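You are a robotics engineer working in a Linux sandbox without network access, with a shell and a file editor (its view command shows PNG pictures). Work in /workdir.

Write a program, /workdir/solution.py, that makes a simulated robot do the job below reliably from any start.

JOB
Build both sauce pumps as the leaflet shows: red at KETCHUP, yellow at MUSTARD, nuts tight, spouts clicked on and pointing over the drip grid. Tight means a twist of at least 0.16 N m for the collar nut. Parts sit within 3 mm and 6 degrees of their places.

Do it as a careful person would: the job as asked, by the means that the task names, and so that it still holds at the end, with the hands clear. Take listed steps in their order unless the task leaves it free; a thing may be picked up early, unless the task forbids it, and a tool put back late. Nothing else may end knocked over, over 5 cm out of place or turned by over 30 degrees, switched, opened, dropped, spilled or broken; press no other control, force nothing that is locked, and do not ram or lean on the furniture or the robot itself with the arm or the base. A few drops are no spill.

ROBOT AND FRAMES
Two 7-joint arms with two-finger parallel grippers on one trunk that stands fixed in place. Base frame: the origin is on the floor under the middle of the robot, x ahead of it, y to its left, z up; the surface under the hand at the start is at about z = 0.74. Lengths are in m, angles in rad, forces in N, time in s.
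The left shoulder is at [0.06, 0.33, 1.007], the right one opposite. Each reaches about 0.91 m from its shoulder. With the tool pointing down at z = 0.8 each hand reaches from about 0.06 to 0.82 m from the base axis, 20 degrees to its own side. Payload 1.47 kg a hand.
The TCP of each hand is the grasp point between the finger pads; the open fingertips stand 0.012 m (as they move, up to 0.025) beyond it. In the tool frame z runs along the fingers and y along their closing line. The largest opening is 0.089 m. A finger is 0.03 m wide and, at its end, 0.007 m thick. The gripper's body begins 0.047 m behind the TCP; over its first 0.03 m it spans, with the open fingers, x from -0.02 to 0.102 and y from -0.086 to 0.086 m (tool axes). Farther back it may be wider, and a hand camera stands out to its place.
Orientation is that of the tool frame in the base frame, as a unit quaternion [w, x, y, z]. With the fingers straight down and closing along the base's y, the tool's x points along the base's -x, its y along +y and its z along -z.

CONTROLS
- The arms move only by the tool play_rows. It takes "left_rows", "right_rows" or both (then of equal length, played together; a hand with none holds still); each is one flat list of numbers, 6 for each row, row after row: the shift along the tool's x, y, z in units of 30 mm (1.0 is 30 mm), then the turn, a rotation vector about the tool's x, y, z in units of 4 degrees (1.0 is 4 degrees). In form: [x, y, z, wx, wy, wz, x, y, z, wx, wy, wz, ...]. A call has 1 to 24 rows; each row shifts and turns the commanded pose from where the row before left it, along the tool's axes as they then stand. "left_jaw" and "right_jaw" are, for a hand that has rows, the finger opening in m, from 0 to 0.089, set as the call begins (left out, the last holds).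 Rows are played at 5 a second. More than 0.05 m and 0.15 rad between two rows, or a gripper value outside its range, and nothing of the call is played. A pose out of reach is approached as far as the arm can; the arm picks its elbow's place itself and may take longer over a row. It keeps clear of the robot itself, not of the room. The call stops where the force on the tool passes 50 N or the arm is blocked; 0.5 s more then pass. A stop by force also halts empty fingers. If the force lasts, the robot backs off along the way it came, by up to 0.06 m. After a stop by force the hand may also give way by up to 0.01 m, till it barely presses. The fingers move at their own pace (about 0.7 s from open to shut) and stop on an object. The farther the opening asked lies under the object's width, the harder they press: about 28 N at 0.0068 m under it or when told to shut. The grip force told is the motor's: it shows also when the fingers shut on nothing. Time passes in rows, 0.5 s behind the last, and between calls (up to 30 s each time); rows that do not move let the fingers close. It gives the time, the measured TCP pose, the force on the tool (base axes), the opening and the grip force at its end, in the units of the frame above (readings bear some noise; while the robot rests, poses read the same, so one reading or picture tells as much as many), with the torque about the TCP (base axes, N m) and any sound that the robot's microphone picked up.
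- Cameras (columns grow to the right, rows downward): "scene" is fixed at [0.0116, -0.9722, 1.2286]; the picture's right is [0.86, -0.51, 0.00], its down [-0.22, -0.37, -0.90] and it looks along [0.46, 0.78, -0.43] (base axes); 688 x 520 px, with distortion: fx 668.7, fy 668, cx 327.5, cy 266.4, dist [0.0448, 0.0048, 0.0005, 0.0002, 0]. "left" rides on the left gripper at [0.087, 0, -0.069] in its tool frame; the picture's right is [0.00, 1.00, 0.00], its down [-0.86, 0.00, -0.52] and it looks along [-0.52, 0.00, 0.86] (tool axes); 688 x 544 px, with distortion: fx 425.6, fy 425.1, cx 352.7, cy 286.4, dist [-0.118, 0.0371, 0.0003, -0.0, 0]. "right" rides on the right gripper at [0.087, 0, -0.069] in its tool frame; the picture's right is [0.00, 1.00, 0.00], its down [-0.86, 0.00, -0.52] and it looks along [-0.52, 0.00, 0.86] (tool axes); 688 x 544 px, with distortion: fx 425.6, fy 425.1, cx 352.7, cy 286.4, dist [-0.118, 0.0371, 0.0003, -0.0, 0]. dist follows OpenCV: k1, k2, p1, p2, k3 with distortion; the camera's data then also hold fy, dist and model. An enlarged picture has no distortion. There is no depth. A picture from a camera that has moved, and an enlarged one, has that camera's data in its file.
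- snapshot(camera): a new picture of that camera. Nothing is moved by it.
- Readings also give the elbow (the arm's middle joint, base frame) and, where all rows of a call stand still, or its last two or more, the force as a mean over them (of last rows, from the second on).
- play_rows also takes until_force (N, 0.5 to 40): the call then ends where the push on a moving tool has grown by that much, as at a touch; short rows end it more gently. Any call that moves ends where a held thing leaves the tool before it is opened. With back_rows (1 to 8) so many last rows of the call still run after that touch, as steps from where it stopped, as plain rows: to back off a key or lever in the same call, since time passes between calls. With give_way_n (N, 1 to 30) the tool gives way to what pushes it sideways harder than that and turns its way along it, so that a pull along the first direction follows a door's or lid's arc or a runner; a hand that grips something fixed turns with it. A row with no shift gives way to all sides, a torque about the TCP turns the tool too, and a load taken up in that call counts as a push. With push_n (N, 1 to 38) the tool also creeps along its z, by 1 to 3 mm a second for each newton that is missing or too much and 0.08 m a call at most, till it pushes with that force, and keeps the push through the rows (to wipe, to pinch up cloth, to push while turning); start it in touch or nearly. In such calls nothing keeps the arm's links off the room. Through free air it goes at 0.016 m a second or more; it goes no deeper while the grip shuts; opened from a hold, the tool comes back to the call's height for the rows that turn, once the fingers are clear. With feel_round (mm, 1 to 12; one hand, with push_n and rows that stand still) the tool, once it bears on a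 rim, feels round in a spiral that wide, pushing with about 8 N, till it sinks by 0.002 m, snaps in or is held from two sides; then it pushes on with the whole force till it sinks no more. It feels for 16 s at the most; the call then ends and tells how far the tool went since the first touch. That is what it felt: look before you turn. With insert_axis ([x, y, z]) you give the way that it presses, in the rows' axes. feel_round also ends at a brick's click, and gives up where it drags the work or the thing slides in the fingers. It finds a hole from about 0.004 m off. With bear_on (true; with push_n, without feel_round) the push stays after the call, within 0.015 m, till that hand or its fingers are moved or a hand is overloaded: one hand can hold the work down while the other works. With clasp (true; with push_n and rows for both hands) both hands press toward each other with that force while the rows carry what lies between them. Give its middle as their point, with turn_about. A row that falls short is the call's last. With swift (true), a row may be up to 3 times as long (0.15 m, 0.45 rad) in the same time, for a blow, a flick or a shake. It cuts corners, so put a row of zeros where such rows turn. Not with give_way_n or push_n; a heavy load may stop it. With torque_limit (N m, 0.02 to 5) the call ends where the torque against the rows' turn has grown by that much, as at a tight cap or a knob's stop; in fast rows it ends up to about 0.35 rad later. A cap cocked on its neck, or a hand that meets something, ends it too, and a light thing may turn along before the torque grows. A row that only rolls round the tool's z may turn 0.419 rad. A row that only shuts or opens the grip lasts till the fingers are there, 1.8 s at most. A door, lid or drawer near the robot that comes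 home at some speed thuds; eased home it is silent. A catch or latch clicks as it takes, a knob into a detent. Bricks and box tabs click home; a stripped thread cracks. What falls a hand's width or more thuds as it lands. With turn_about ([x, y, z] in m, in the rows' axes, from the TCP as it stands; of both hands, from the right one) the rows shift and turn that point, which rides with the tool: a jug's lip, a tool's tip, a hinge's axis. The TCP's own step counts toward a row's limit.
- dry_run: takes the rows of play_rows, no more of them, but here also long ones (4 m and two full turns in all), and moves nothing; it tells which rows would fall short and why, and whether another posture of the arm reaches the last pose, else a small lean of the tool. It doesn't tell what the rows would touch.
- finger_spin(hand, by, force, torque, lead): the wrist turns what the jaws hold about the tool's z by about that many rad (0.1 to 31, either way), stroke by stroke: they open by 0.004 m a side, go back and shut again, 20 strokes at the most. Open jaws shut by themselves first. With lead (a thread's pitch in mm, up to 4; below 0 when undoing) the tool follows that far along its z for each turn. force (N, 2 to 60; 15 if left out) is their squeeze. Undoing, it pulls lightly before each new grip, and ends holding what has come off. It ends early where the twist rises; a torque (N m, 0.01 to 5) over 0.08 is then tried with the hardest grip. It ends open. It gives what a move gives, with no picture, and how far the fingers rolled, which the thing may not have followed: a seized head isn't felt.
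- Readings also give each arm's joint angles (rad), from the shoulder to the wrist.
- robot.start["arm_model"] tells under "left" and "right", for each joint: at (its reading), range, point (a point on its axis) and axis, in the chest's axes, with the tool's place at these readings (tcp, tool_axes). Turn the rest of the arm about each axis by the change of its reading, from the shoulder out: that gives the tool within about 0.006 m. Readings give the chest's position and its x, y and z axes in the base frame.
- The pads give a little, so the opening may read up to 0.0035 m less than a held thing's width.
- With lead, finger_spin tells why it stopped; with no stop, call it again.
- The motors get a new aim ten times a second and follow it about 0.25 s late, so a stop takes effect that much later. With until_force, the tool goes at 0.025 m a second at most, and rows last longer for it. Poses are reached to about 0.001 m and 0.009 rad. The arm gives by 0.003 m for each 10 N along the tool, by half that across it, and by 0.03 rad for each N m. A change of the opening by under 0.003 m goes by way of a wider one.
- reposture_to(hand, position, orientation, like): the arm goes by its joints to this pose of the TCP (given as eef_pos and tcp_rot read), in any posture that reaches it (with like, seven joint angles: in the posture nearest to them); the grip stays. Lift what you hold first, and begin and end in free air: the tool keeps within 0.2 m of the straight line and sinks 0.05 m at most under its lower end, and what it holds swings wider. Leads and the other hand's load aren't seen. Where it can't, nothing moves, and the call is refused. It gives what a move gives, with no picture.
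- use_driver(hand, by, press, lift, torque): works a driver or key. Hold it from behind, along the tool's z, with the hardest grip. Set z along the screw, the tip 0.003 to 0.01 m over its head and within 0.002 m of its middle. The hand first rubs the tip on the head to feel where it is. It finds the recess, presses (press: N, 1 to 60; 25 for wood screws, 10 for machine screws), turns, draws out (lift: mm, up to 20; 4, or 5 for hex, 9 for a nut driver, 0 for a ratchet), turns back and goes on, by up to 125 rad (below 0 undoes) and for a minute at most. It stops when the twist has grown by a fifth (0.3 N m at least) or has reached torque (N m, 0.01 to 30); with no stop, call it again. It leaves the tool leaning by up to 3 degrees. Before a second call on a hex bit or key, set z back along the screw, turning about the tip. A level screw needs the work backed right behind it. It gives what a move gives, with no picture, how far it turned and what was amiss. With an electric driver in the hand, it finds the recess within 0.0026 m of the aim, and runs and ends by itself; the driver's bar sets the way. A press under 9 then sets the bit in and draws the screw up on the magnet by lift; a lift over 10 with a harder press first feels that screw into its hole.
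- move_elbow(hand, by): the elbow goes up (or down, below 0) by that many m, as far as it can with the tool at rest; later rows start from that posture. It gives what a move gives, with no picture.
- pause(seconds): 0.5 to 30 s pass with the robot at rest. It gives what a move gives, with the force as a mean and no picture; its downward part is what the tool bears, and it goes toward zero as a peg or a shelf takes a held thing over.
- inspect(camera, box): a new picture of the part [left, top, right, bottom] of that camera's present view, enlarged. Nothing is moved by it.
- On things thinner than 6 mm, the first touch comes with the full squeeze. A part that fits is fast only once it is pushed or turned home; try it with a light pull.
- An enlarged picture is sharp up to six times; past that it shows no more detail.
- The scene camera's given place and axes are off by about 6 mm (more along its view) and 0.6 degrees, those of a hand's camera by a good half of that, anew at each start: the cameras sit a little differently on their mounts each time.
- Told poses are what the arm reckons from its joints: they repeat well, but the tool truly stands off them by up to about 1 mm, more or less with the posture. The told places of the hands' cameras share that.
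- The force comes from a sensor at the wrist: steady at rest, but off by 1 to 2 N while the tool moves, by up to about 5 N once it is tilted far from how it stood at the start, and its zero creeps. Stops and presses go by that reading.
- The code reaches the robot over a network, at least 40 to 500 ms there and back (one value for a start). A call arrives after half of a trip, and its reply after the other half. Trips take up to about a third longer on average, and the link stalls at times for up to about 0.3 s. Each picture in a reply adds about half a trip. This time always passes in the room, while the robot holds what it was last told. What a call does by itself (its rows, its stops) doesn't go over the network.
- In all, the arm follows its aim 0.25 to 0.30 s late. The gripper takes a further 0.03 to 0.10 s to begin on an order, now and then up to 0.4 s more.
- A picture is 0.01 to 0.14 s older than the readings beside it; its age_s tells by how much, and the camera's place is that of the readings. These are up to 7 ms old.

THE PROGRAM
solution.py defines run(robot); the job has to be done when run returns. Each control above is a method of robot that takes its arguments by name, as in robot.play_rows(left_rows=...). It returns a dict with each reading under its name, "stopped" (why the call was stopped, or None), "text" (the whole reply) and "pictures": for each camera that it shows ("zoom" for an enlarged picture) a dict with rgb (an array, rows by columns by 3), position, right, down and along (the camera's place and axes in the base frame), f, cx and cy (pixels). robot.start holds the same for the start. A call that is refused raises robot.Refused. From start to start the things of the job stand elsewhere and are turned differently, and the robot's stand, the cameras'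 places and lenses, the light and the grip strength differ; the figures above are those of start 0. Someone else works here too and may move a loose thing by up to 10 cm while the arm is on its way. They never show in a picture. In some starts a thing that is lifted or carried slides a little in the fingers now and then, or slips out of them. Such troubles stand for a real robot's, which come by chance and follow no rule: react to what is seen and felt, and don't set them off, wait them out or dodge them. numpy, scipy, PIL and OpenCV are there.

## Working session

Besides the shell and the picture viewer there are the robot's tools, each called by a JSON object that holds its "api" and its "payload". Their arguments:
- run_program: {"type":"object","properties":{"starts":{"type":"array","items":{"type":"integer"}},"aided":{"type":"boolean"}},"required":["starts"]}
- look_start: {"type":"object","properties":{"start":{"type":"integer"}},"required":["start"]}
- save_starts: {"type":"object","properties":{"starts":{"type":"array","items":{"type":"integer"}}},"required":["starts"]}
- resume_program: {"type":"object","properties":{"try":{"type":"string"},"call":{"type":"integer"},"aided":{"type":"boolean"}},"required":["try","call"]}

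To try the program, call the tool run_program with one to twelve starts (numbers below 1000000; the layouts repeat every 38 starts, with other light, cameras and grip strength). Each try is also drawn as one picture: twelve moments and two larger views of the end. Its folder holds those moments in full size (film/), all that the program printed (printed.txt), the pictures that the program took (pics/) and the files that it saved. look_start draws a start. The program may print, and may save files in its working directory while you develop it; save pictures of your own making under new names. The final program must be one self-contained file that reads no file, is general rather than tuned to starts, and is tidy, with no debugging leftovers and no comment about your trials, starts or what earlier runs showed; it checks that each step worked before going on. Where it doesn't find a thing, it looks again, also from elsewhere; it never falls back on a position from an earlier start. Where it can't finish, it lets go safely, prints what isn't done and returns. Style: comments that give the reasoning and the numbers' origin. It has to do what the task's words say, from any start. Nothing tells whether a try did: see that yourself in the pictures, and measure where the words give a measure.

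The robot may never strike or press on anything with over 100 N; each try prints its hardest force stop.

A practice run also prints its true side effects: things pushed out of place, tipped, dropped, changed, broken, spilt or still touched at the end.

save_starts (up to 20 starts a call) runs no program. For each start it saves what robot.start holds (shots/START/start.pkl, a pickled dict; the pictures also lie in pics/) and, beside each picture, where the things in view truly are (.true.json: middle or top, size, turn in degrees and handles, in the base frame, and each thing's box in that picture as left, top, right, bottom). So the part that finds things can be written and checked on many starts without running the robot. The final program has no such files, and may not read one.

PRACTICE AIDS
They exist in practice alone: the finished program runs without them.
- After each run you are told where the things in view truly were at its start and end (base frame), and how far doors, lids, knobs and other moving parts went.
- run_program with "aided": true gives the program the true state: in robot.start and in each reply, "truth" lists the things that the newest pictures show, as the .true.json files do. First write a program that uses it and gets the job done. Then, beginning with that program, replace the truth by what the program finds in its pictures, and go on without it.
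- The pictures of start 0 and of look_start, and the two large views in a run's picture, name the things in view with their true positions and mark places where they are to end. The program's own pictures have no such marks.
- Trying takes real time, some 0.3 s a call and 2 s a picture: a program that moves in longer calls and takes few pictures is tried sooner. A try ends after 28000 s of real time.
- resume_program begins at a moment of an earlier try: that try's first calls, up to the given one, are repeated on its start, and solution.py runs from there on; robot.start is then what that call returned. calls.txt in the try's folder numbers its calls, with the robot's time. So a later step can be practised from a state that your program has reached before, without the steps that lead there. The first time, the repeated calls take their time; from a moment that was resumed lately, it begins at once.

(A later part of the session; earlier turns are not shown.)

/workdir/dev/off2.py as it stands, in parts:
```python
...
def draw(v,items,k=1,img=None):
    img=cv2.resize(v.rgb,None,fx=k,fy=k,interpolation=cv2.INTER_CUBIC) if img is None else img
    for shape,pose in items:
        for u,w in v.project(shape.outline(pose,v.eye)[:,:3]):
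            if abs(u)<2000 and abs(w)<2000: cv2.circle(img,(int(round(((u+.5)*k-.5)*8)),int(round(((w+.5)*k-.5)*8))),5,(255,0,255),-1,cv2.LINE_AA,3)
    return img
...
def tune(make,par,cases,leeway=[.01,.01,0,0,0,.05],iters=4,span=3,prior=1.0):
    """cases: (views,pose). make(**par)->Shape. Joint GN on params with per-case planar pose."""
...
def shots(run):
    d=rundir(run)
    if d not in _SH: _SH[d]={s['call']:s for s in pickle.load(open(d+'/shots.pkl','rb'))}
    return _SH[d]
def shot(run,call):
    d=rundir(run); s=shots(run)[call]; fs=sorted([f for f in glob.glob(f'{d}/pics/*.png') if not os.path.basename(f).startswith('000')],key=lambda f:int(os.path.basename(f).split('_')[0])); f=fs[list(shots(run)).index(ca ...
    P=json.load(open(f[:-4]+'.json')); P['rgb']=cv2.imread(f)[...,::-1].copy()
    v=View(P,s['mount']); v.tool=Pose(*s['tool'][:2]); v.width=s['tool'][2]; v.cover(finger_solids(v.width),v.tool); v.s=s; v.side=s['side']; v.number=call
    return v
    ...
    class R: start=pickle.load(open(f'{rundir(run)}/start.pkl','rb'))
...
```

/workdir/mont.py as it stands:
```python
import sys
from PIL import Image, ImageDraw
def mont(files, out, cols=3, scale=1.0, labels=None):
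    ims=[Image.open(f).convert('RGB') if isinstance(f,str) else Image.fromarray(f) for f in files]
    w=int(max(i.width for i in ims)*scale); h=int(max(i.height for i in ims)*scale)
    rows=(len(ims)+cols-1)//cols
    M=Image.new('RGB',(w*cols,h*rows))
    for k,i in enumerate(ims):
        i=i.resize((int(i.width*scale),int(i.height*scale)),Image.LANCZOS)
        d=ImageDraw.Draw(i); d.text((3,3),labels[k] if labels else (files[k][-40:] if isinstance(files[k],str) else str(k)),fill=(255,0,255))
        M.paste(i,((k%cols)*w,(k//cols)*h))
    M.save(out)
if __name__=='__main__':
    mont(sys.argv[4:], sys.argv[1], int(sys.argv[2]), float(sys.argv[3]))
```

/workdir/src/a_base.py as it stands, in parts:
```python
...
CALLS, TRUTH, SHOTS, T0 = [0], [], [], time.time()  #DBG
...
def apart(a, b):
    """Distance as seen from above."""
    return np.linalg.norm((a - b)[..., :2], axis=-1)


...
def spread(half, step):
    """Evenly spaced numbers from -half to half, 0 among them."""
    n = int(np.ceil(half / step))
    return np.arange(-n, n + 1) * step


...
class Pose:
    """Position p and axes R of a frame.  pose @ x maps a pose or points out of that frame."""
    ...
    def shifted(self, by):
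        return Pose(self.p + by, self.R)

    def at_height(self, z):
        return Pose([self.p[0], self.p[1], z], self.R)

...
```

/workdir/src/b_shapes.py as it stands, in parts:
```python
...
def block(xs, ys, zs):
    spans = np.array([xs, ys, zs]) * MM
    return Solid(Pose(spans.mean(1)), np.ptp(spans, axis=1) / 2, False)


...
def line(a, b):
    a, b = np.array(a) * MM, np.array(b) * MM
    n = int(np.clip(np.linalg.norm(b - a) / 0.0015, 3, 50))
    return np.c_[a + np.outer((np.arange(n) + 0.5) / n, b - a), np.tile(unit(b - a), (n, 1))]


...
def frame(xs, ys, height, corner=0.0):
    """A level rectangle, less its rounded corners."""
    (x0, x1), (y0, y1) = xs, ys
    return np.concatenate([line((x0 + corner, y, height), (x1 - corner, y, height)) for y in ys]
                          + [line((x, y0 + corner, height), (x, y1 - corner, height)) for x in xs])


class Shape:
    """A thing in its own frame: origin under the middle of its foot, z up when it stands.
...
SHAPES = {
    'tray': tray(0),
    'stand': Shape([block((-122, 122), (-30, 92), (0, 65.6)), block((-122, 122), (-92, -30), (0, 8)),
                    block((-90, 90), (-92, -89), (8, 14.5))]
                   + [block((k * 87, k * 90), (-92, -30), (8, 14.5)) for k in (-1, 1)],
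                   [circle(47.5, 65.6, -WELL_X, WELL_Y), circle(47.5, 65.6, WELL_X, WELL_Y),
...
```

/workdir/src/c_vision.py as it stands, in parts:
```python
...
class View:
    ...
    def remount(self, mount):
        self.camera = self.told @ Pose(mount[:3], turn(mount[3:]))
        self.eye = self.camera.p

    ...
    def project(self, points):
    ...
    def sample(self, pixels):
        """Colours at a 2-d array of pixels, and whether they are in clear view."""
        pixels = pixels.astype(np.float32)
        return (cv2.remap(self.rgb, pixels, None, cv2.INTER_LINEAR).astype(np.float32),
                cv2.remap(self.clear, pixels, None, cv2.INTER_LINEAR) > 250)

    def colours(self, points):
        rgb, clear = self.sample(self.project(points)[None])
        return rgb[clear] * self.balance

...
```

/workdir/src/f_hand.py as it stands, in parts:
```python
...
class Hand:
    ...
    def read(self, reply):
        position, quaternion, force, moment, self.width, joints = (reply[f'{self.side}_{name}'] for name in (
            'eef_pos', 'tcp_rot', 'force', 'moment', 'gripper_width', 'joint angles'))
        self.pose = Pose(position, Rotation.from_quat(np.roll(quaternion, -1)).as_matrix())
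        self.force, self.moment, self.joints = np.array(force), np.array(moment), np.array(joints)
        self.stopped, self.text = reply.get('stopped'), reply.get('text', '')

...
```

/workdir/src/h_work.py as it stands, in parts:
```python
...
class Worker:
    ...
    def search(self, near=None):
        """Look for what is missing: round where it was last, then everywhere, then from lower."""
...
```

```bash
cd /workdir; for f in runs/022_start0 runs/023_start9 runs/024_start3 runs/024_start9 runs/024_start14; do echo == $f; grep -n 'w0.0 \|SETBACK\|thud' $f/log.txt | cut -c1-220 | head -12; done; grep -n '' runs/024_start14/log.txt | sed -n '/ROUTE grid/,/SETBACK/p' | cut -c1-200; grep -h 'held' runs/024*/log.txt | awk '{print}' | grep -v 'ball\|spring' | python3 -c "
import sys,re
for l in sys.stdin:
    m=re.search(r'dead TRUTH \[(.*?)\]',l)
    if m and 2.3<max(abs(float(x)) for x in m.group(1).split())<12: print(l[:200].strip())
"
```

```text
== runs/022_start0
== runs/023_start9
232:SETBACK the cylinder is not on its seat
347:SETBACK the cylinder does not go in
416:SETBACK the cylinder does not go in
483:SETBACK the cylinder does not go in
550:SETBACK the cylinder does not go in
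617:SETBACK the cylinder does not go in
== runs/024_start3
293:    c342 590.0 l play rows=2 [719.4 277.5 907.9 y-0.1 t17.0] w0.0 f [ 0.6  0.3 -0.3] mz0.00 q3=0.0 q7=0.1
294:SETBACK the cylinder slipped out of the fingers
295:    c343 591.0 l play rows=2 [719.3 277.5 907.9 y-0.1 t17.0] w0.0 f [0.3 0.1 0.8] mz0.01 q3=0.0 q7=0.1 stopped in row 1 (left hand): the held thing left the tool; the commanded pose is now the measured one
296:SETBACK the left hand was stopped: stopped in row 1 (left hand): the held thing left the tool; the commanded pose is now the measured one
297:    c344 593.1 l repo  [269.5 580.4 1130.0 y51.5 t0.2] w0.0 f [ 0.4  0.  -0.4] mz0.01 q3=-0.0 q7=0.0
== runs/024_start9
89:    c101 161.9 r play rows=4 [427.9 -84.9 850.7 y118.2 t0.6] w0.0 f [-0.1  0.1  0.3] mz0.01 q3=0.2 q7=-1.5 stopped in row 4 (right hand): the held thing left the tool; the commanded pose is now the measured one
90:SETBACK the grid slipped out of the fingers
91:    c102 162.9 r play rows=2 [427.8 -85.6 881.3 y118.2 t0.6] w0.0 f [ 0.1 -0.1  0.3] mz0.00 q3=0.2 q7=-1.5
92:    c103 165.4 r repo  [417.9 -13.4 936.0 y41.6 t31.0] w0.0 f [0.  0.2 0.3] mz0.03 q3=0.0 q7=-0.0
93:    c106 168.2 r play rows=5 [301.5 -92.9 935.2 y44.4 t31.4] w0.0 f [ 0.  -0.1  0.5] mz0.03 q3=0.0 q7=-0.0
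94:    c109 171.1 r play rows=5 [371.8 -198.8 935.3 y23.1 t31.3] w0.0 f [-0.4  0.1  0.4] mz0.02 q3=-0.0 q7=0.0
95:    c112 173.9 r play rows=5 [491.0 -122.1 936.1 y25.7 t31.1] w0.0 f [-0.2 -0.1  0.6] mz0.04 q3=-0.0 q7=0.0
97:SETBACK no grid was found
98:    c115 177.8 r repo  [269.7 -580.3 1130.1 y-51.6 t0.0] w0.0 f [-0.3 -0.2  0.1] mz0.00 q3=-0.0 q7=0.0
== runs/024_start14
132:SETBACK the grid does not go in
155:    c170 424.9 r play rows=15 force=4.0 [539.9 -51.3 824.8 y3.0 t0.6] w0.0 f [-0.1  0.6 -0.7] mz-0.02 q3=0.0 q7=0.5 stopped in row 7 (right hand): the held thing left the tool; the commanded pose is now the measured 
156:SETBACK the grid slipped out of the fingers
157:    c171 426.5 r play rows=3 [539.4 -51.4 875.3 y3.0 t0.7] w0.0 f [-0.1  0.3 -0.4] mz-0.01 q3=0.1 q7=0.5
74:ROUTE grid [446.4 -320.0 744.0 y90.2 t0.0] right [0.0 0.0 33.9 y90.0 t0.0] cost 0.21 opening 0.035
75:    c79 157.0 l repo  [270.1 580.2 1129.8 y51.4 t0.3] w88.8 f [ 0.1 -0.3 -0.3] mz0.01 q3=-0.0 q7=0.0
76:    c80 159.2 r repo  [446.3 -319.2 829.6 y-0.1 t0.3] w88.8 f [ 0.2  0.  -0.2] mz0.00 q3=0.1 q7=0.0
77:  measure grid c82 share 0.66 dark [447.9 -320.4 744.0 y90.1 t0.0] moved [ 1.4 -0.3 -0. ] TRUTH [  0.1 -14.6   1. ] y-90 t0
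78:    c84 164.0 r play rows=2 jaw=0.035 [448.0 -320.4 795.3 y-0.1 t0.1] w34.4 f [0.1 0.2 0.1] mz0.00 q3=0.0 q7=0.0
79:    c85 165.9 r play rows=5 force=4.0 [447.7 -320.4 778.0 y-0.1 t0.0] w34.4 f [0.2 0.  0. ] mz0.00 q3=0.0 q7=0.0
80:    c86 167.9 r play rows=4 jaw=0.0 [447.6 -320.4 778.1 y-0.1 t0.0] w32.0 f [0.4 0.4 0. ] mz-0.02 q3=0.0 q7=0.0
81:  held grid c88 share 0.59/0.65 foot [-0.3 -0.   0.1] grip [-0.2  0.   0.1] turn [ 0.2 -0.4  0.3] fit TRUTH [  0.4 -14.6   1.1] y-90 t0 dead TRUTH [  0.1 -14.6   1. ] y-90 t0
82:    c90 172.8 r play rows=2 [447.5 -320.1 812.6 y-0.1 t0.0] w32.0 f [ 0.1  0.3 -1.1] mz0.00 q3=0.0 q7=0.0
83:    c91 174.2 r play rows=2 [447.3 -320.2 838.1 y-0.1 t0.0] w32.0 f [ 0.2  0.4 -1. ] mz-0.01 q3=0.0 q7=0.0
84:    c92 176.8 r repo  [493.7 -54.0 855.4 y2.7 t0.2] w32.0 f [ 0.   0.2 -0.8] mz-0.01 q3=0.0 q7=0.5
85:  measure stand c94 share 0.89 any [598.0 -47.9 740.0 y-87.2 t0.0] moved [ 0.6 -0.2  0. ] TRUTH [ 1.  -0.1  0.2] y-87 t0
86:  held grid c97 share 0.82/0.82 foot [0.  0.  0.4] grip [-0.   0.1  0.4] turn [ 0.1  0.  -0.1] fit TRUTH [  1.  -14.    1.1] y-87 t0 dead TRUTH [  1.  -14.1   0.7] y-87 t0
87:    c99 186.1 r play rows=3 [537.4 -48.9 849.3 y2.9 t0.2] w32.0 f [-0.1  0.1 -0.9] mz0.01 q3=0.0 q7=0.5
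88:    c100 187.4 r play rows=2 [538.2 -52.1 850.6 y2.3 t0.5] w32.0 f [ 0.1  0.5 -1. ] mz0.00 q3=0.0 q7=0.5
89:  above [538.2 -52.0 816.5 y-87.5 t0.5] TRUTH [  0.8 -14.    0.5] y-88 t0
90:    c101 191.2 r play rows=15 force=4.0 [538.5 -51.1 790.1 y2.3 t0.5] w32.0 f [-0.1  0.3 -1. ] mz0.00 q3=0.0 q7=0.5 stopped in row 14 (right hand): the force on the tool changed by as much as was a
91:    c102 201.9 r play rows=2 n=6 round=3 [539.0 -46.5 784.9 y1.0 t2.6] w32.4 f [ 0.5  0.3 -0.4] mz0.21 q3=-0.0 q7=0.6 the right tool went since the first touch: [0.0002, 0.004, -0.0029] stopped in 
92:  depth left 2.8
93:    c103 203.3 r play rows=2 force=4.0 [539.0 -46.4 784.8 y1.3 t2.6] w32.0 f [ 0.5  0.3 -0.5] mz0.05 q3=-0.0 q7=0.6 stopped in row 2 (right hand): the force on the tool changed by as much as was as
94:    c104 220.9 r play rows=2 n=6 round=3 [539.1 -50.3 784.4 y3.9 t2.9] w32.0 f [-0.8 -3.8  6.3] mz-0.39 q3=-0.0 q7=0.5 the right tool went since the first touch: [-0.0002, -0.0037, -0.0001]
95:  depth left 2.3
96:    c105 222.2 r play rows=2 force=4.0 [539.0 -50.1 784.4 y3.8 t2.9] w32.0 f [-0.2  0.8  0.7] mz-0.06 q3=-0.0 q7=0.5 stopped in row 2 (right hand): the force on the tool changed by as much as was a
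97:    c106 234.6 r play rows=2 n=6 round=3 [538.5 -58.7 785.6 y2.0 t2.9] w32.0 f [7.7 0.  0.1] mz0.63 q3=-0.0 q7=0.5 the right tool went since the first touch: [-0.0006, -0.0085, 0.0009]
98:  depth left 3.5
99:    c107 236.1 r play rows=3 [534.5 -49.5 847.5 y1.5 t0.8] w32.0 f [-0.1 -0.1 -1.3] mz-0.01 q3=0.0 q7=0.5
100:    c108 237.8 r play rows=3 [493.2 -52.7 855.0 y2.8 t0.3] w32.0 f [-0.1  0.2 -1.1] mz0.00 q3=0.0 q7=0.5
101:  measure stand c110 share 0.81 any [597.9 -48.1 740.0 y-87.2 t0.0] moved [-0.1 -0.1  0. ] TRUTH [1.1 0.1 0.2] y-87 t0
102:  held grid c113 share 0.75/0.82 foot [ 0.3 -0.1 -1. ] grip [ 0.4 -0.1 -1. ] turn [-0.  -0.2 -0.1] fit TRUTH [  0.9 -14.3   1.2] y-87 t0 dead TRUTH [  1.2 -14.1   2.2] y-87 t0
103:    c115 246.3 r play rows=3 [537.9 -50.9 849.3 y2.7 t0.3] w32.0 f [ 0.   0.2 -1.1] mz-0.01 q3=0.0 q7=0.5
104:    c116 247.6 r play rows=2 [538.6 -50.6 850.9 y2.6 t0.3] w32.0 f [-0.1  0.2 -1.2] mz0.01 q3=0.0 q7=0.5
105:  above [539.0 -50.7 816.8 y-87.2 t0.3] TRUTH [  1.  -14.3   2.2] y-87 t0
106:    c117 251.6 r play rows=16 force=4.0 [538.7 -50.3 788.6 y2.7 t0.3] w32.0 f [-0.2  0.2 -1.1] mz-0.01 q3=0.0 q7=0.5 stopped in row 15 (right hand): the force on the tool changed by as much as was
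107:    c118 269.1 r play rows=2 n=6 round=3 [537.9 -49.5 786.6 y2.9 t1.2] w32.0 f [-2.2  0.   6.1] mz-0.19 q3=0.0 q7=0.5 the right tool went since the first touch: [-0.0014, 0.0004, -0.0008]
108:  depth left 4.5
109:    c119 270.6 r play rows=3 force=4.0 [538.3 -49.3 785.5 y2.6 t1.6] w32.0 f [-0.3  0.4  0.5] mz-0.04 q3=0.0 q7=0.5 stopped in row 3 (right hand): the force on the tool changed by as much as was a
110:    c120 288.1 r play rows=2 n=6 round=3 [540.3 -48.6 784.6 y2.1 t2.4] w32.0 f [-7.4 -0.1  4.9] mz0.32 q3=0.0 q7=0.6 the right tool went since the first touch: [0.0016, 0.0004, 0.0]
111:  depth left 2.5
112:    c121 289.4 r play rows=2 force=4.0 [540.8 -48.8 784.6 y2.4 t2.4] w32.0 f [-0.4  0.6 -1.3] mz0.03 q3=0.0 q7=0.5 stopped in row 2 (right hand): the force on the tool changed by as much as was as
113:    c122 307.0 r play rows=2 n=6 round=3 [539.3 -52.6 784.5 y1.7 t3.2] w32.0 f [-4.4 -2.7  5.7] mz0.24 q3=-0.0 q7=0.6 the right tool went since the first touch: [-0.0012, -0.0038, -0.0001]
114:  depth left 2.4
115:    c123 308.5 r play rows=3 [539.8 -50.4 847.5 y2.2 t0.2] w32.0 f [-0.1  0.5 -1.1] mz-0.01 q3=0.0 q7=0.5
116:    c124 310.2 r play rows=3 [492.8 -52.3 854.7 y2.9 t0.0] w32.0 f [-0.2  0.2 -1.1] mz-0.02 q3=0.0 q7=0.5
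117:  measure stand c126 share 0.79 any [597.9 -47.6 740.0 y-87.2 t0.0] moved [-0.1  0.4  0. ] TRUTH [ 1.1 -0.4  0.2] y-87 t0
118:  held grid c129 share 0.73/0.78 foot [ 0.3  0.  -1. ] grip [ 0.4  0.  -1. ] turn [-0.  -0.5 -0.1] fit TRUTH [  0.4 -14.6   1.4] y-87 t1 dead TRUTH [  0.7 -14.6   2.4] y-87 t1
119:    c131 318.9 r play rows=3 [538.7 -51.1 850.3 y2.9 t0.0] w32.0 f [-0.3  0.3 -1.2] mz-0.01 q3=0.0 q7=0.5
120:    c132 320.2 r play rows=2 [537.4 -50.5 850.3 y2.4 t0.0] w32.0 f [-0.1  0.1 -0.8] mz0.00 q3=0.0 q7=0.5
121:  above [537.7 -50.5 816.2 y-87.4 t0.0] TRUTH [  0.3 -14.5   1.8] y-88 t1
122:    c133 323.9 r play rows=15 force=4.0 [537.6 -50.3 789.1 y2.4 t0.1] w32.0 f [-0.1  0.5 -1.1] mz-0.01 q3=0.0 q7=0.5 stopped in row 14 (right hand): the force on the tool changed by as much as was
123:    c134 341.5 r play rows=2 n=6 round=3 [539.5 -59.5 784.7 y2.2 t3.4] w32.0 f [ 1.2 -0.2  4.1] mz-0.08 q3=0.0 q7=0.6 the right tool went since the first touch: [0.0009, -0.0096, -0.0032]
124:  depth left 2.6
125:    c135 342.9 r play rows=2 force=4.0 [539.3 -59.5 784.7 y2.2 t3.4] w32.0 f [-0.1  0.6  0.2] mz-0.01 q3=0.0 q7=0.6 stopped in row 2 (right hand): the force on the tool changed by as much as was a
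126:    c136 360.4 r play rows=2 n=6 round=3 [539.1 -62.0 784.9 y3.5 t3.2] w32.0 f [0.3 0.8 6. ] mz-0.35 q3=0.0 q7=0.5 the right tool went since the first touch: [-0.0004, -0.0026, 0.0001]
127:  depth left 2.8
128:    c137 361.8 r play rows=2 force=4.0 [539.5 -62.0 784.8 y3.6 t3.2] w32.0 f [-0.5  0.2  0.1] mz-0.03 q3=0.0 q7=0.5 stopped in row 2 (right hand): the force on the tool changed by as much as was a
129:    c138 379.3 r play rows=2 n=6 round=3 [540.1 -63.5 785.4 y1.3 t3.3] w32.0 f [-2.3  1.4 -3.9] mz0.55 q3=0.0 q7=0.6 the right tool went since the first touch: [0.0003, -0.0018, 0.0008]
130:  depth left 3.3
131:    c139 380.9 r play rows=3 [540.6 -51.3 851.9 y2.6 t0.3] w32.0 f [ 0.   0.1 -1.5] mz-0.01 q3=0.0 q7=0.5
132:SETBACK the grid does not go in
139:ROUTE grid [450.0 60.0 740.0 y-90.0 t0.0] right [0.0 0.0 33.9 y90.0 t0.0] cost 0.29 opening 0.035
140:    c148 394.4 r play rows=2 [429.4 59.9 826.4 y-0.1 t0.1] w35.2 f [-0.1  0.3 -0.6] mz0.00 q3=0.1 q7=0.9
141:  measure grid c150 share 0.63 dark [450.1 60.9 740.0 y-89.5 t0.0] moved [ 0.1  0.9 -0. ] TRUTH [ -0.1 -14.9   1. ] y-90 t0
142:    c152 399.3 r play rows=3 jaw=0.035 [450.8 60.9 791.4 y0.5 t0.1] w35.2 f [-0.2  0.4 -0.5] mz-0.01 q3=0.1 q7=0.8
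143:    c153 400.7 r play rows=2 [449.2 61.1 790.3 y0.6 t0.1] w35.2 f [ 0.1  0.3 -0.4] mz-0.01 q3=0.1 q7=0.8
144:    c154 402.6 r play rows=5 force=4.0 [449.3 60.1 774.0 y0.5 t0.1] w35.2 f [-0.2  0.4 -0.4] mz0.00 q3=0.1 q7=0.8
145:    c155 403.9 r play rows=2 [450.7 61.2 774.3 y0.5 t0.0] w35.2 f [-0.1  0.2 -0.4] mz-0.01 q3=0.1 q7=0.8
146:    c156 405.9 r play rows=4 jaw=0.0 [450.4 61.1 774.3 y0.6 t0.4] w32.0 f [-0.3  0.2 -0.2] mz0.00 q3=0.1 q7=0.8
147:  held grid c158 share 0.58/0.69 foot [ 0.6 -0.   0.5] grip [ 0.5 -0.1  0.5] turn [-0.3  0.3 -0.2] fit TRUTH [ -0.8 -14.1   1.5] y-90 t0 dead TRUTH [ -0.2 -14.    1. ] y-90 t0
148:    c160 410.9 r play rows=2 [450.2 61.3 809.0 y0.5 t0.4] w32.0 f [-0.1  0.1 -1.5] mz-0.01 q3=0.1 q7=0.8
149:    c161 412.9 r play rows=5 [494.1 -52.9 854.9 y2.5 t0.4] w32.0 f [-0.1  0.4 -1.5] mz-0.01 q3=0.1 q7=0.5
150:  measure stand c163 share 0.89 any [598.1 -48.2 740.0 y-87.2 t0.0] moved [ 0.2 -0.6  0. ] TRUTH [0.9 0.2 0.2] y-87 t0
151:  held grid c166 share 0.79/0.79 foot [-0.3 -0.  -0. ] grip [-0.3 -0.  -0. ] turn [0.  0.1 0.1] fit TRUTH [  0.9 -14.2   1.5] y-88 t1 dead TRUTH [  0.6 -14.2   1.5] y-88 t1
152:    c168 421.4 r play rows=3 [538.6 -50.4 851.1 y3.0 t0.6] w32.0 f [-0.1  0.3 -1.5] mz0.00 q3=0.0 q7=0.5
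153:    c169 422.7 r play rows=2 [539.0 -50.7 850.3 y3.0 t0.6] w32.0 f [ 0.   0.2 -1.4] mz0.00 q3=0.0 q7=0.5
154:  above [538.9 -50.8 816.0 y-87.1 t0.2] TRUTH [  0.2 -14.2   1. ] y-87 t0
155:    c170 424.9 r play rows=15 force=4.0 [539.9 -51.3 824.8 y3.0 t0.6] w0.0 f [-0.1  0.6 -0.7] mz-0.02 q3=0.0 q7=0.5 stopped in row 7 (right hand): the held thing left the tool; the commanded pose 
156:SETBACK the grid slipped out of the fingers
held red jar c206 share 0.53/0.96 foot [ 0.5 -0.5  5.8] grip [-0.1 -0.   5.5] turn [0.3 0.4 0. ] fit TRUTH [-0.9  0.4  0.1] y102 t0 dead TRUTH [-1.   0.7 -5.6] y102 t0
held yellow jar c254 share 0.23/0.91 foot [-1.8 -0.1  2.3] grip [-0.7  0.   2.4] turn [ 0.1 -0.8 -0. ] fit TRUTH [ 0.5 -1.4 -0.3] y-32 t1 dead TRUTH [-0.6 -1.7 -2.7] y-32 t1
```

```bash
cd /workdir; cat > dev/t17.py <<'E'
exec(open('/workdir/dev/off2.py').read())
ims=[]
for run,c in (('024_start14',82),('024_start13',82),('024_start13',107),('024_start9',None)):
    if c is None: c=[k for k,s in shots(run).items() if s.get('kind')=='grid'][0]
    v=shot(run,c); P=Pose(*v.s['pose']); print(run,c,P,v.s['share'])
    ims.append(draw(v,[(SHAPES['grid'],P)]))
cv2.imwrite('v/a.png',np.vstack([np.hstack(ims[:2]),np.hstack(ims[2:])])[...,::-1])
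E
python3 dev/t17.py
```

```text
024_start14 82 [447.9 -320.4 744.0 y90.1 t0.0] 0.660958904109589
024_start13 82 [449.2 -385.8 744.0 y90.0 t0.0] 0.5847554038680318
024_start13 107 [496.0 -102.0 748.0 y-85.2 t0.0] 0.8544542032622334
024_start9 82 [397.6 -447.8 744.0 y90.2 t0.0] 0.7286202964652223
```

View /workdir/v/a.png

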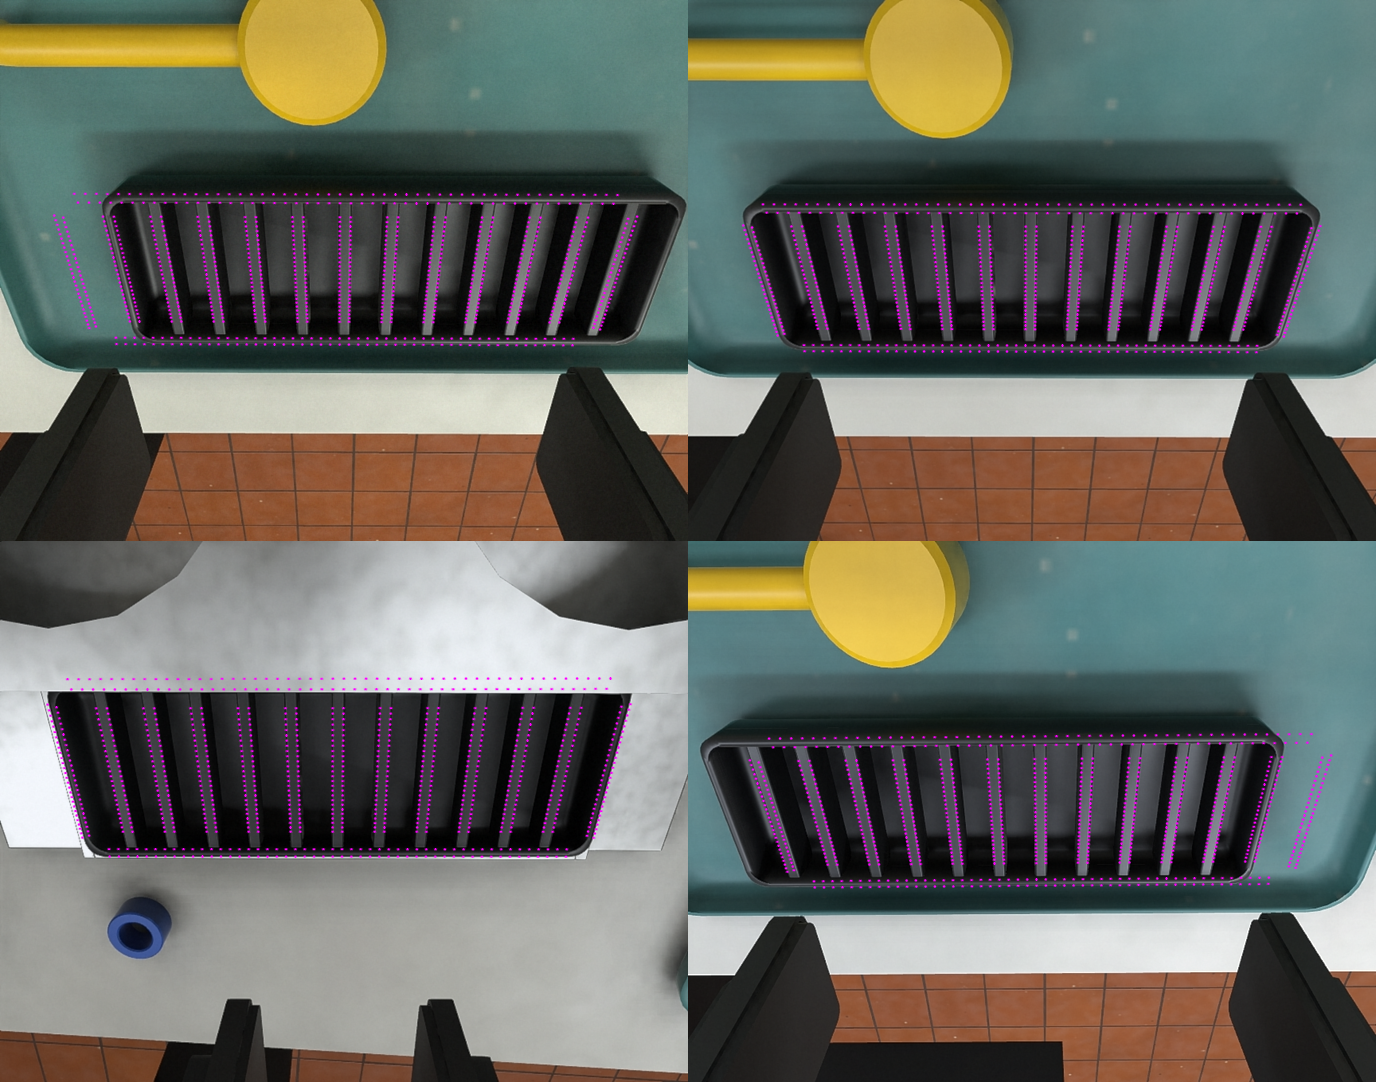

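```bash
cd /workdir; cat > dev/t18.py <<'E'
exec(open('/workdir/dev/off2.py').read())
cases=[]
for run in sorted(glob.glob('/workdir/runs/024*')):
    for c,s in shots(run).items():
        if s.get('kind')=='grid' and s['what']=='measure' and s['pose'][0][2]<0.746:
            v=shot(run,c); P=Pose(*s['pose']); T=[t for t in s['truth'] if 'grid' in t['name']]
            if T:
                d=(np.array(T[0]['centre'])-P.p)@P.R[:,0]; P=P.shifted(round(d/0.014)*0.014*P.R[:,0])
            cases.append(([v],P))
print(len(cases))
def make(a,b,c,d,h,hs,w,p,a0,b0):
    return Shape([block((-a0, a0), (-b0, b0), (0, hs))],
                  [frame((-a, a), (-b, b), h, 6), frame((-c, c), (-d, d), h, 4)]
                  + [line((x + side, -20, hs), (x + side, 20, hs)) for x in np.arange(-5, 6) * p for side in (-w, w)])
par,poses=tune(make,dict(a=84.7,b=27.3,c=82.3,d=24.6,h=18,hs=16,w=1.6,p=14,a0=84,b0=27),cases,iters=5,prior=2)
for (vs,_),P in list(zip(cases,poses))[:4]:
    v=vs[0]; v.rgb=(255*(v.rgb/255.)**0.5).astype(np.uint8)
ims=[draw(vs[0],[(make(**par),P)],2)[250:900] for (vs,_),P in list(zip(cases,poses))[1:3]]
cv2.imwrite('v/a.png',np.vstack(ims)[...,::-1])
E
python3 dev/t18.py
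```

```text
10
a=86.52±0.28 b=27.59±0.09 c=84.39±0.27 d=25.21±0.08 h=14.35±0.45 hs=12.49±0.45 w=1.63±0.01 p=14.28±0.05 a0=84.00±2.00 b0=27.00±2.00 q [0.63 0.93 0.95]
```

View /workdir/v/a.png

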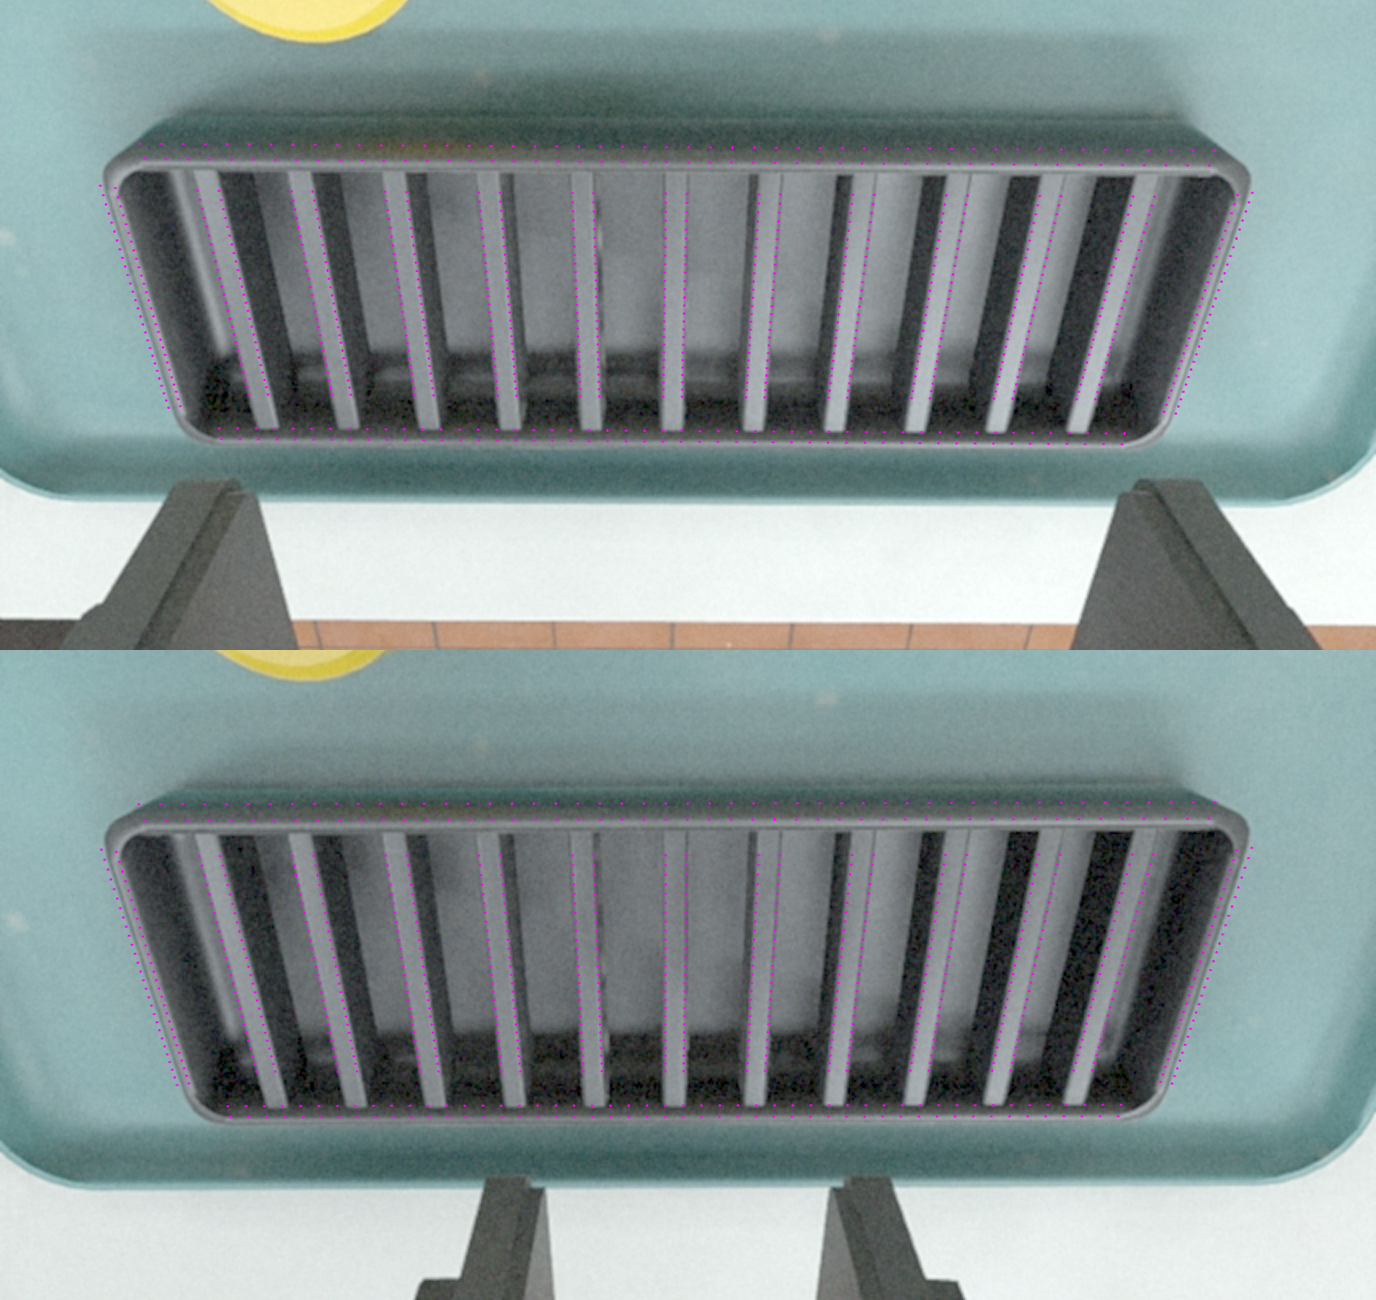

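```bash
cd /workdir; cat > dev/t18.py <<'E'
exec(open('/workdir/dev/off2.py').read())
cases=[]
for run in sorted(glob.glob('/workdir/runs/024*')):
    S=shots(run); mounts={s['side']:s['mount'] for s in S.values()}
    for c,s in S.items():
        if s.get('kind')=='grid' and s['what']=='measure' and s['pose'][0][2]<0.746 and c<130:
            v=shot(run,c); P=Pose(*s['pose']); T=[t for t in s['truth'] if 'grid' in t['name']]
            if T:
                d=(np.array(T[0]['centre'])-P.p)@P.R[:,0]; P=P.shifted(round(d/0.014)*0.014*P.R[:,0])
            vs=[v]
            for k in S:
                if k<c-3 and S[k]['side']==s['side'] and 'kind' not in S[k]:
                    w=shot(run,k); w.remount(mounts[s['side']])
                    if len(w.colours(P@SHAPES['grid'].corners))==8 and apart(w.eye,P.p)<0.3: vs.append(w)
            cases.append((vs,P)); print(run[-8:],len(vs),T[0]['size']); break
def make(a,b,c,d,h,hs,w,p,a0,b0,h0):
    return Shape([block((-a0, a0), (-b0, b0), (0, 12))],
                  [frame((-a, a), (-b, b), h, 6), frame((-c, c), (-d, d), h, 4), frame((-a0,a0),(-b0,b0),h0,8)]
                  + [line((x + side, -18, hs), (x + side, 18, hs)) for x in np.arange(-5, 6) * p for side in (-w, w)])
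par,poses=tune(make,dict(a=84.7,b=27.3,c=82.8,d=25.3,h=17.5,hs=14,w=1.6,p=14.2,a0=84.5,b0=27,h0=1),cases,iters=5,prior=2)
for (vs,_),P in list(zip(cases,poses))[:4]:
    v=vs[0]; v.rgb=(255*(v.rgb/255.)**0.5).astype(np.uint8)
ims=[draw(vs[0],[(make(**par),P)],2)[250:900] for (vs,_),P in list(zip(cases,poses))[1:3]]
cv2.imwrite('v/a.png',np.vstack(ims)[...,::-1])
E
python3 dev/t18.py
```

```text
4_start1 4 [0.17, 0.055, 0.018]
_start11 3 [0.17, 0.055, 0.018]
_start13 4 [0.17, 0.055, 0.018]
_start14 3 [0.17, 0.055, 0.018]
_start17 2 [0.17, 0.055, 0.018]
4_start3 3 [0.17, 0.055, 0.018]
4_start5 2 [0.17, 0.055, 0.018]
4_start9 2 [0.17, 0.055, 0.018]
a=84.57±0.03 b=26.94±0.02 c=82.51±0.03 d=25.31±0.02 h=17.46±0.04 hs=15.70±0.04 w=1.59±0.01 p=13.97±0.00 a0=84.59±0.11 b0=26.89±0.06 h0=1.25±0.17 q [0.69 0.87 0.92]
```

View /workdir/v/a.png

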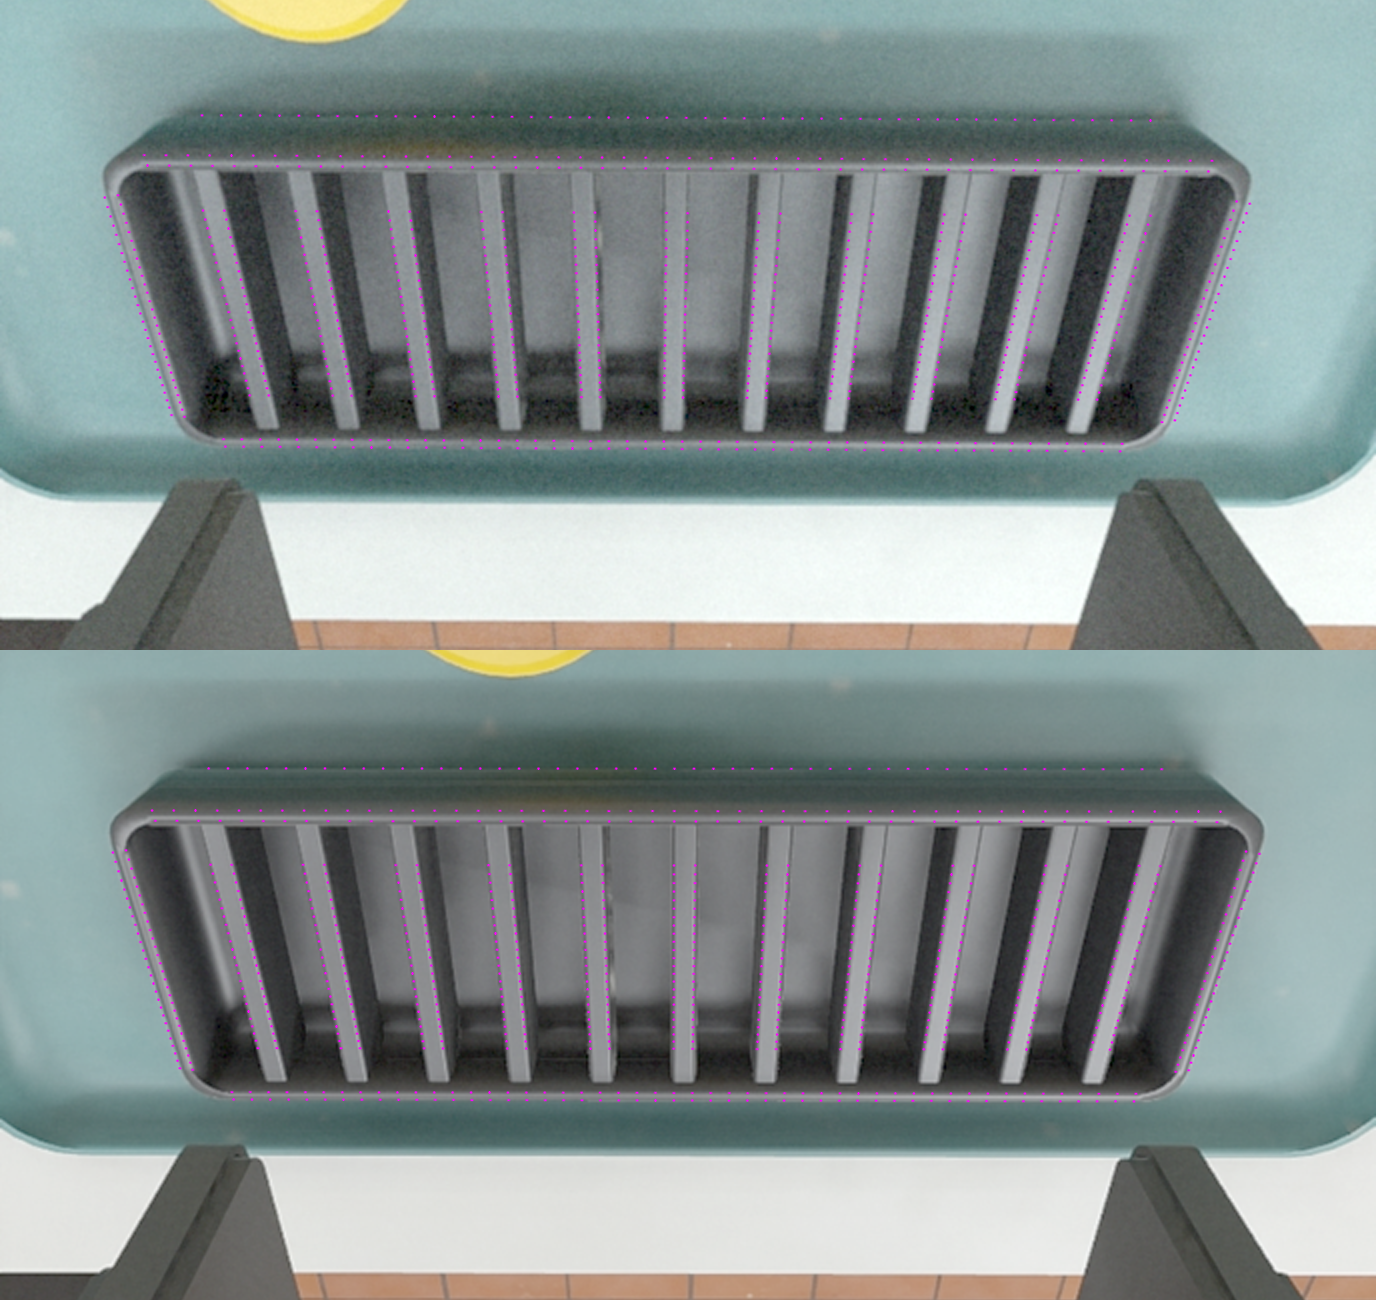

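```bash
cd /workdir; cat > dev/t19.py <<'E'
exec(open('/workdir/dev/off2.py').read())
ims=[]
for run in sorted(glob.glob('/workdir/runs/024*')):
    for c,s in shots(run).items():
        if s.get('what')=='bore':
            v=shot(run,c); P=Pose(*s['pose']); m=P.at_height(0.883).p
            G=m+np.stack(list(np.meshgrid(spread(.017,.00013),spread(.017,.00013)))+[np.zeros((263,263))],-1)
            im=v.sample(v.project(G))[0].astype(np.uint8).copy(); cv2.putText(im,f"{run[-7:]} {s['kind']}",(2,12),0,0.45,(255,0,255)); ims.append(im)
while len(ims)%5: ims.append(ims[0]*0)
cv2.imwrite('v/a.png',np.vstack([np.hstack(ims[i:i+5]) for i in range(0,len(ims),5)])[...,::-1])
E
python3 dev/t19.py
```

```text
(no output)
```

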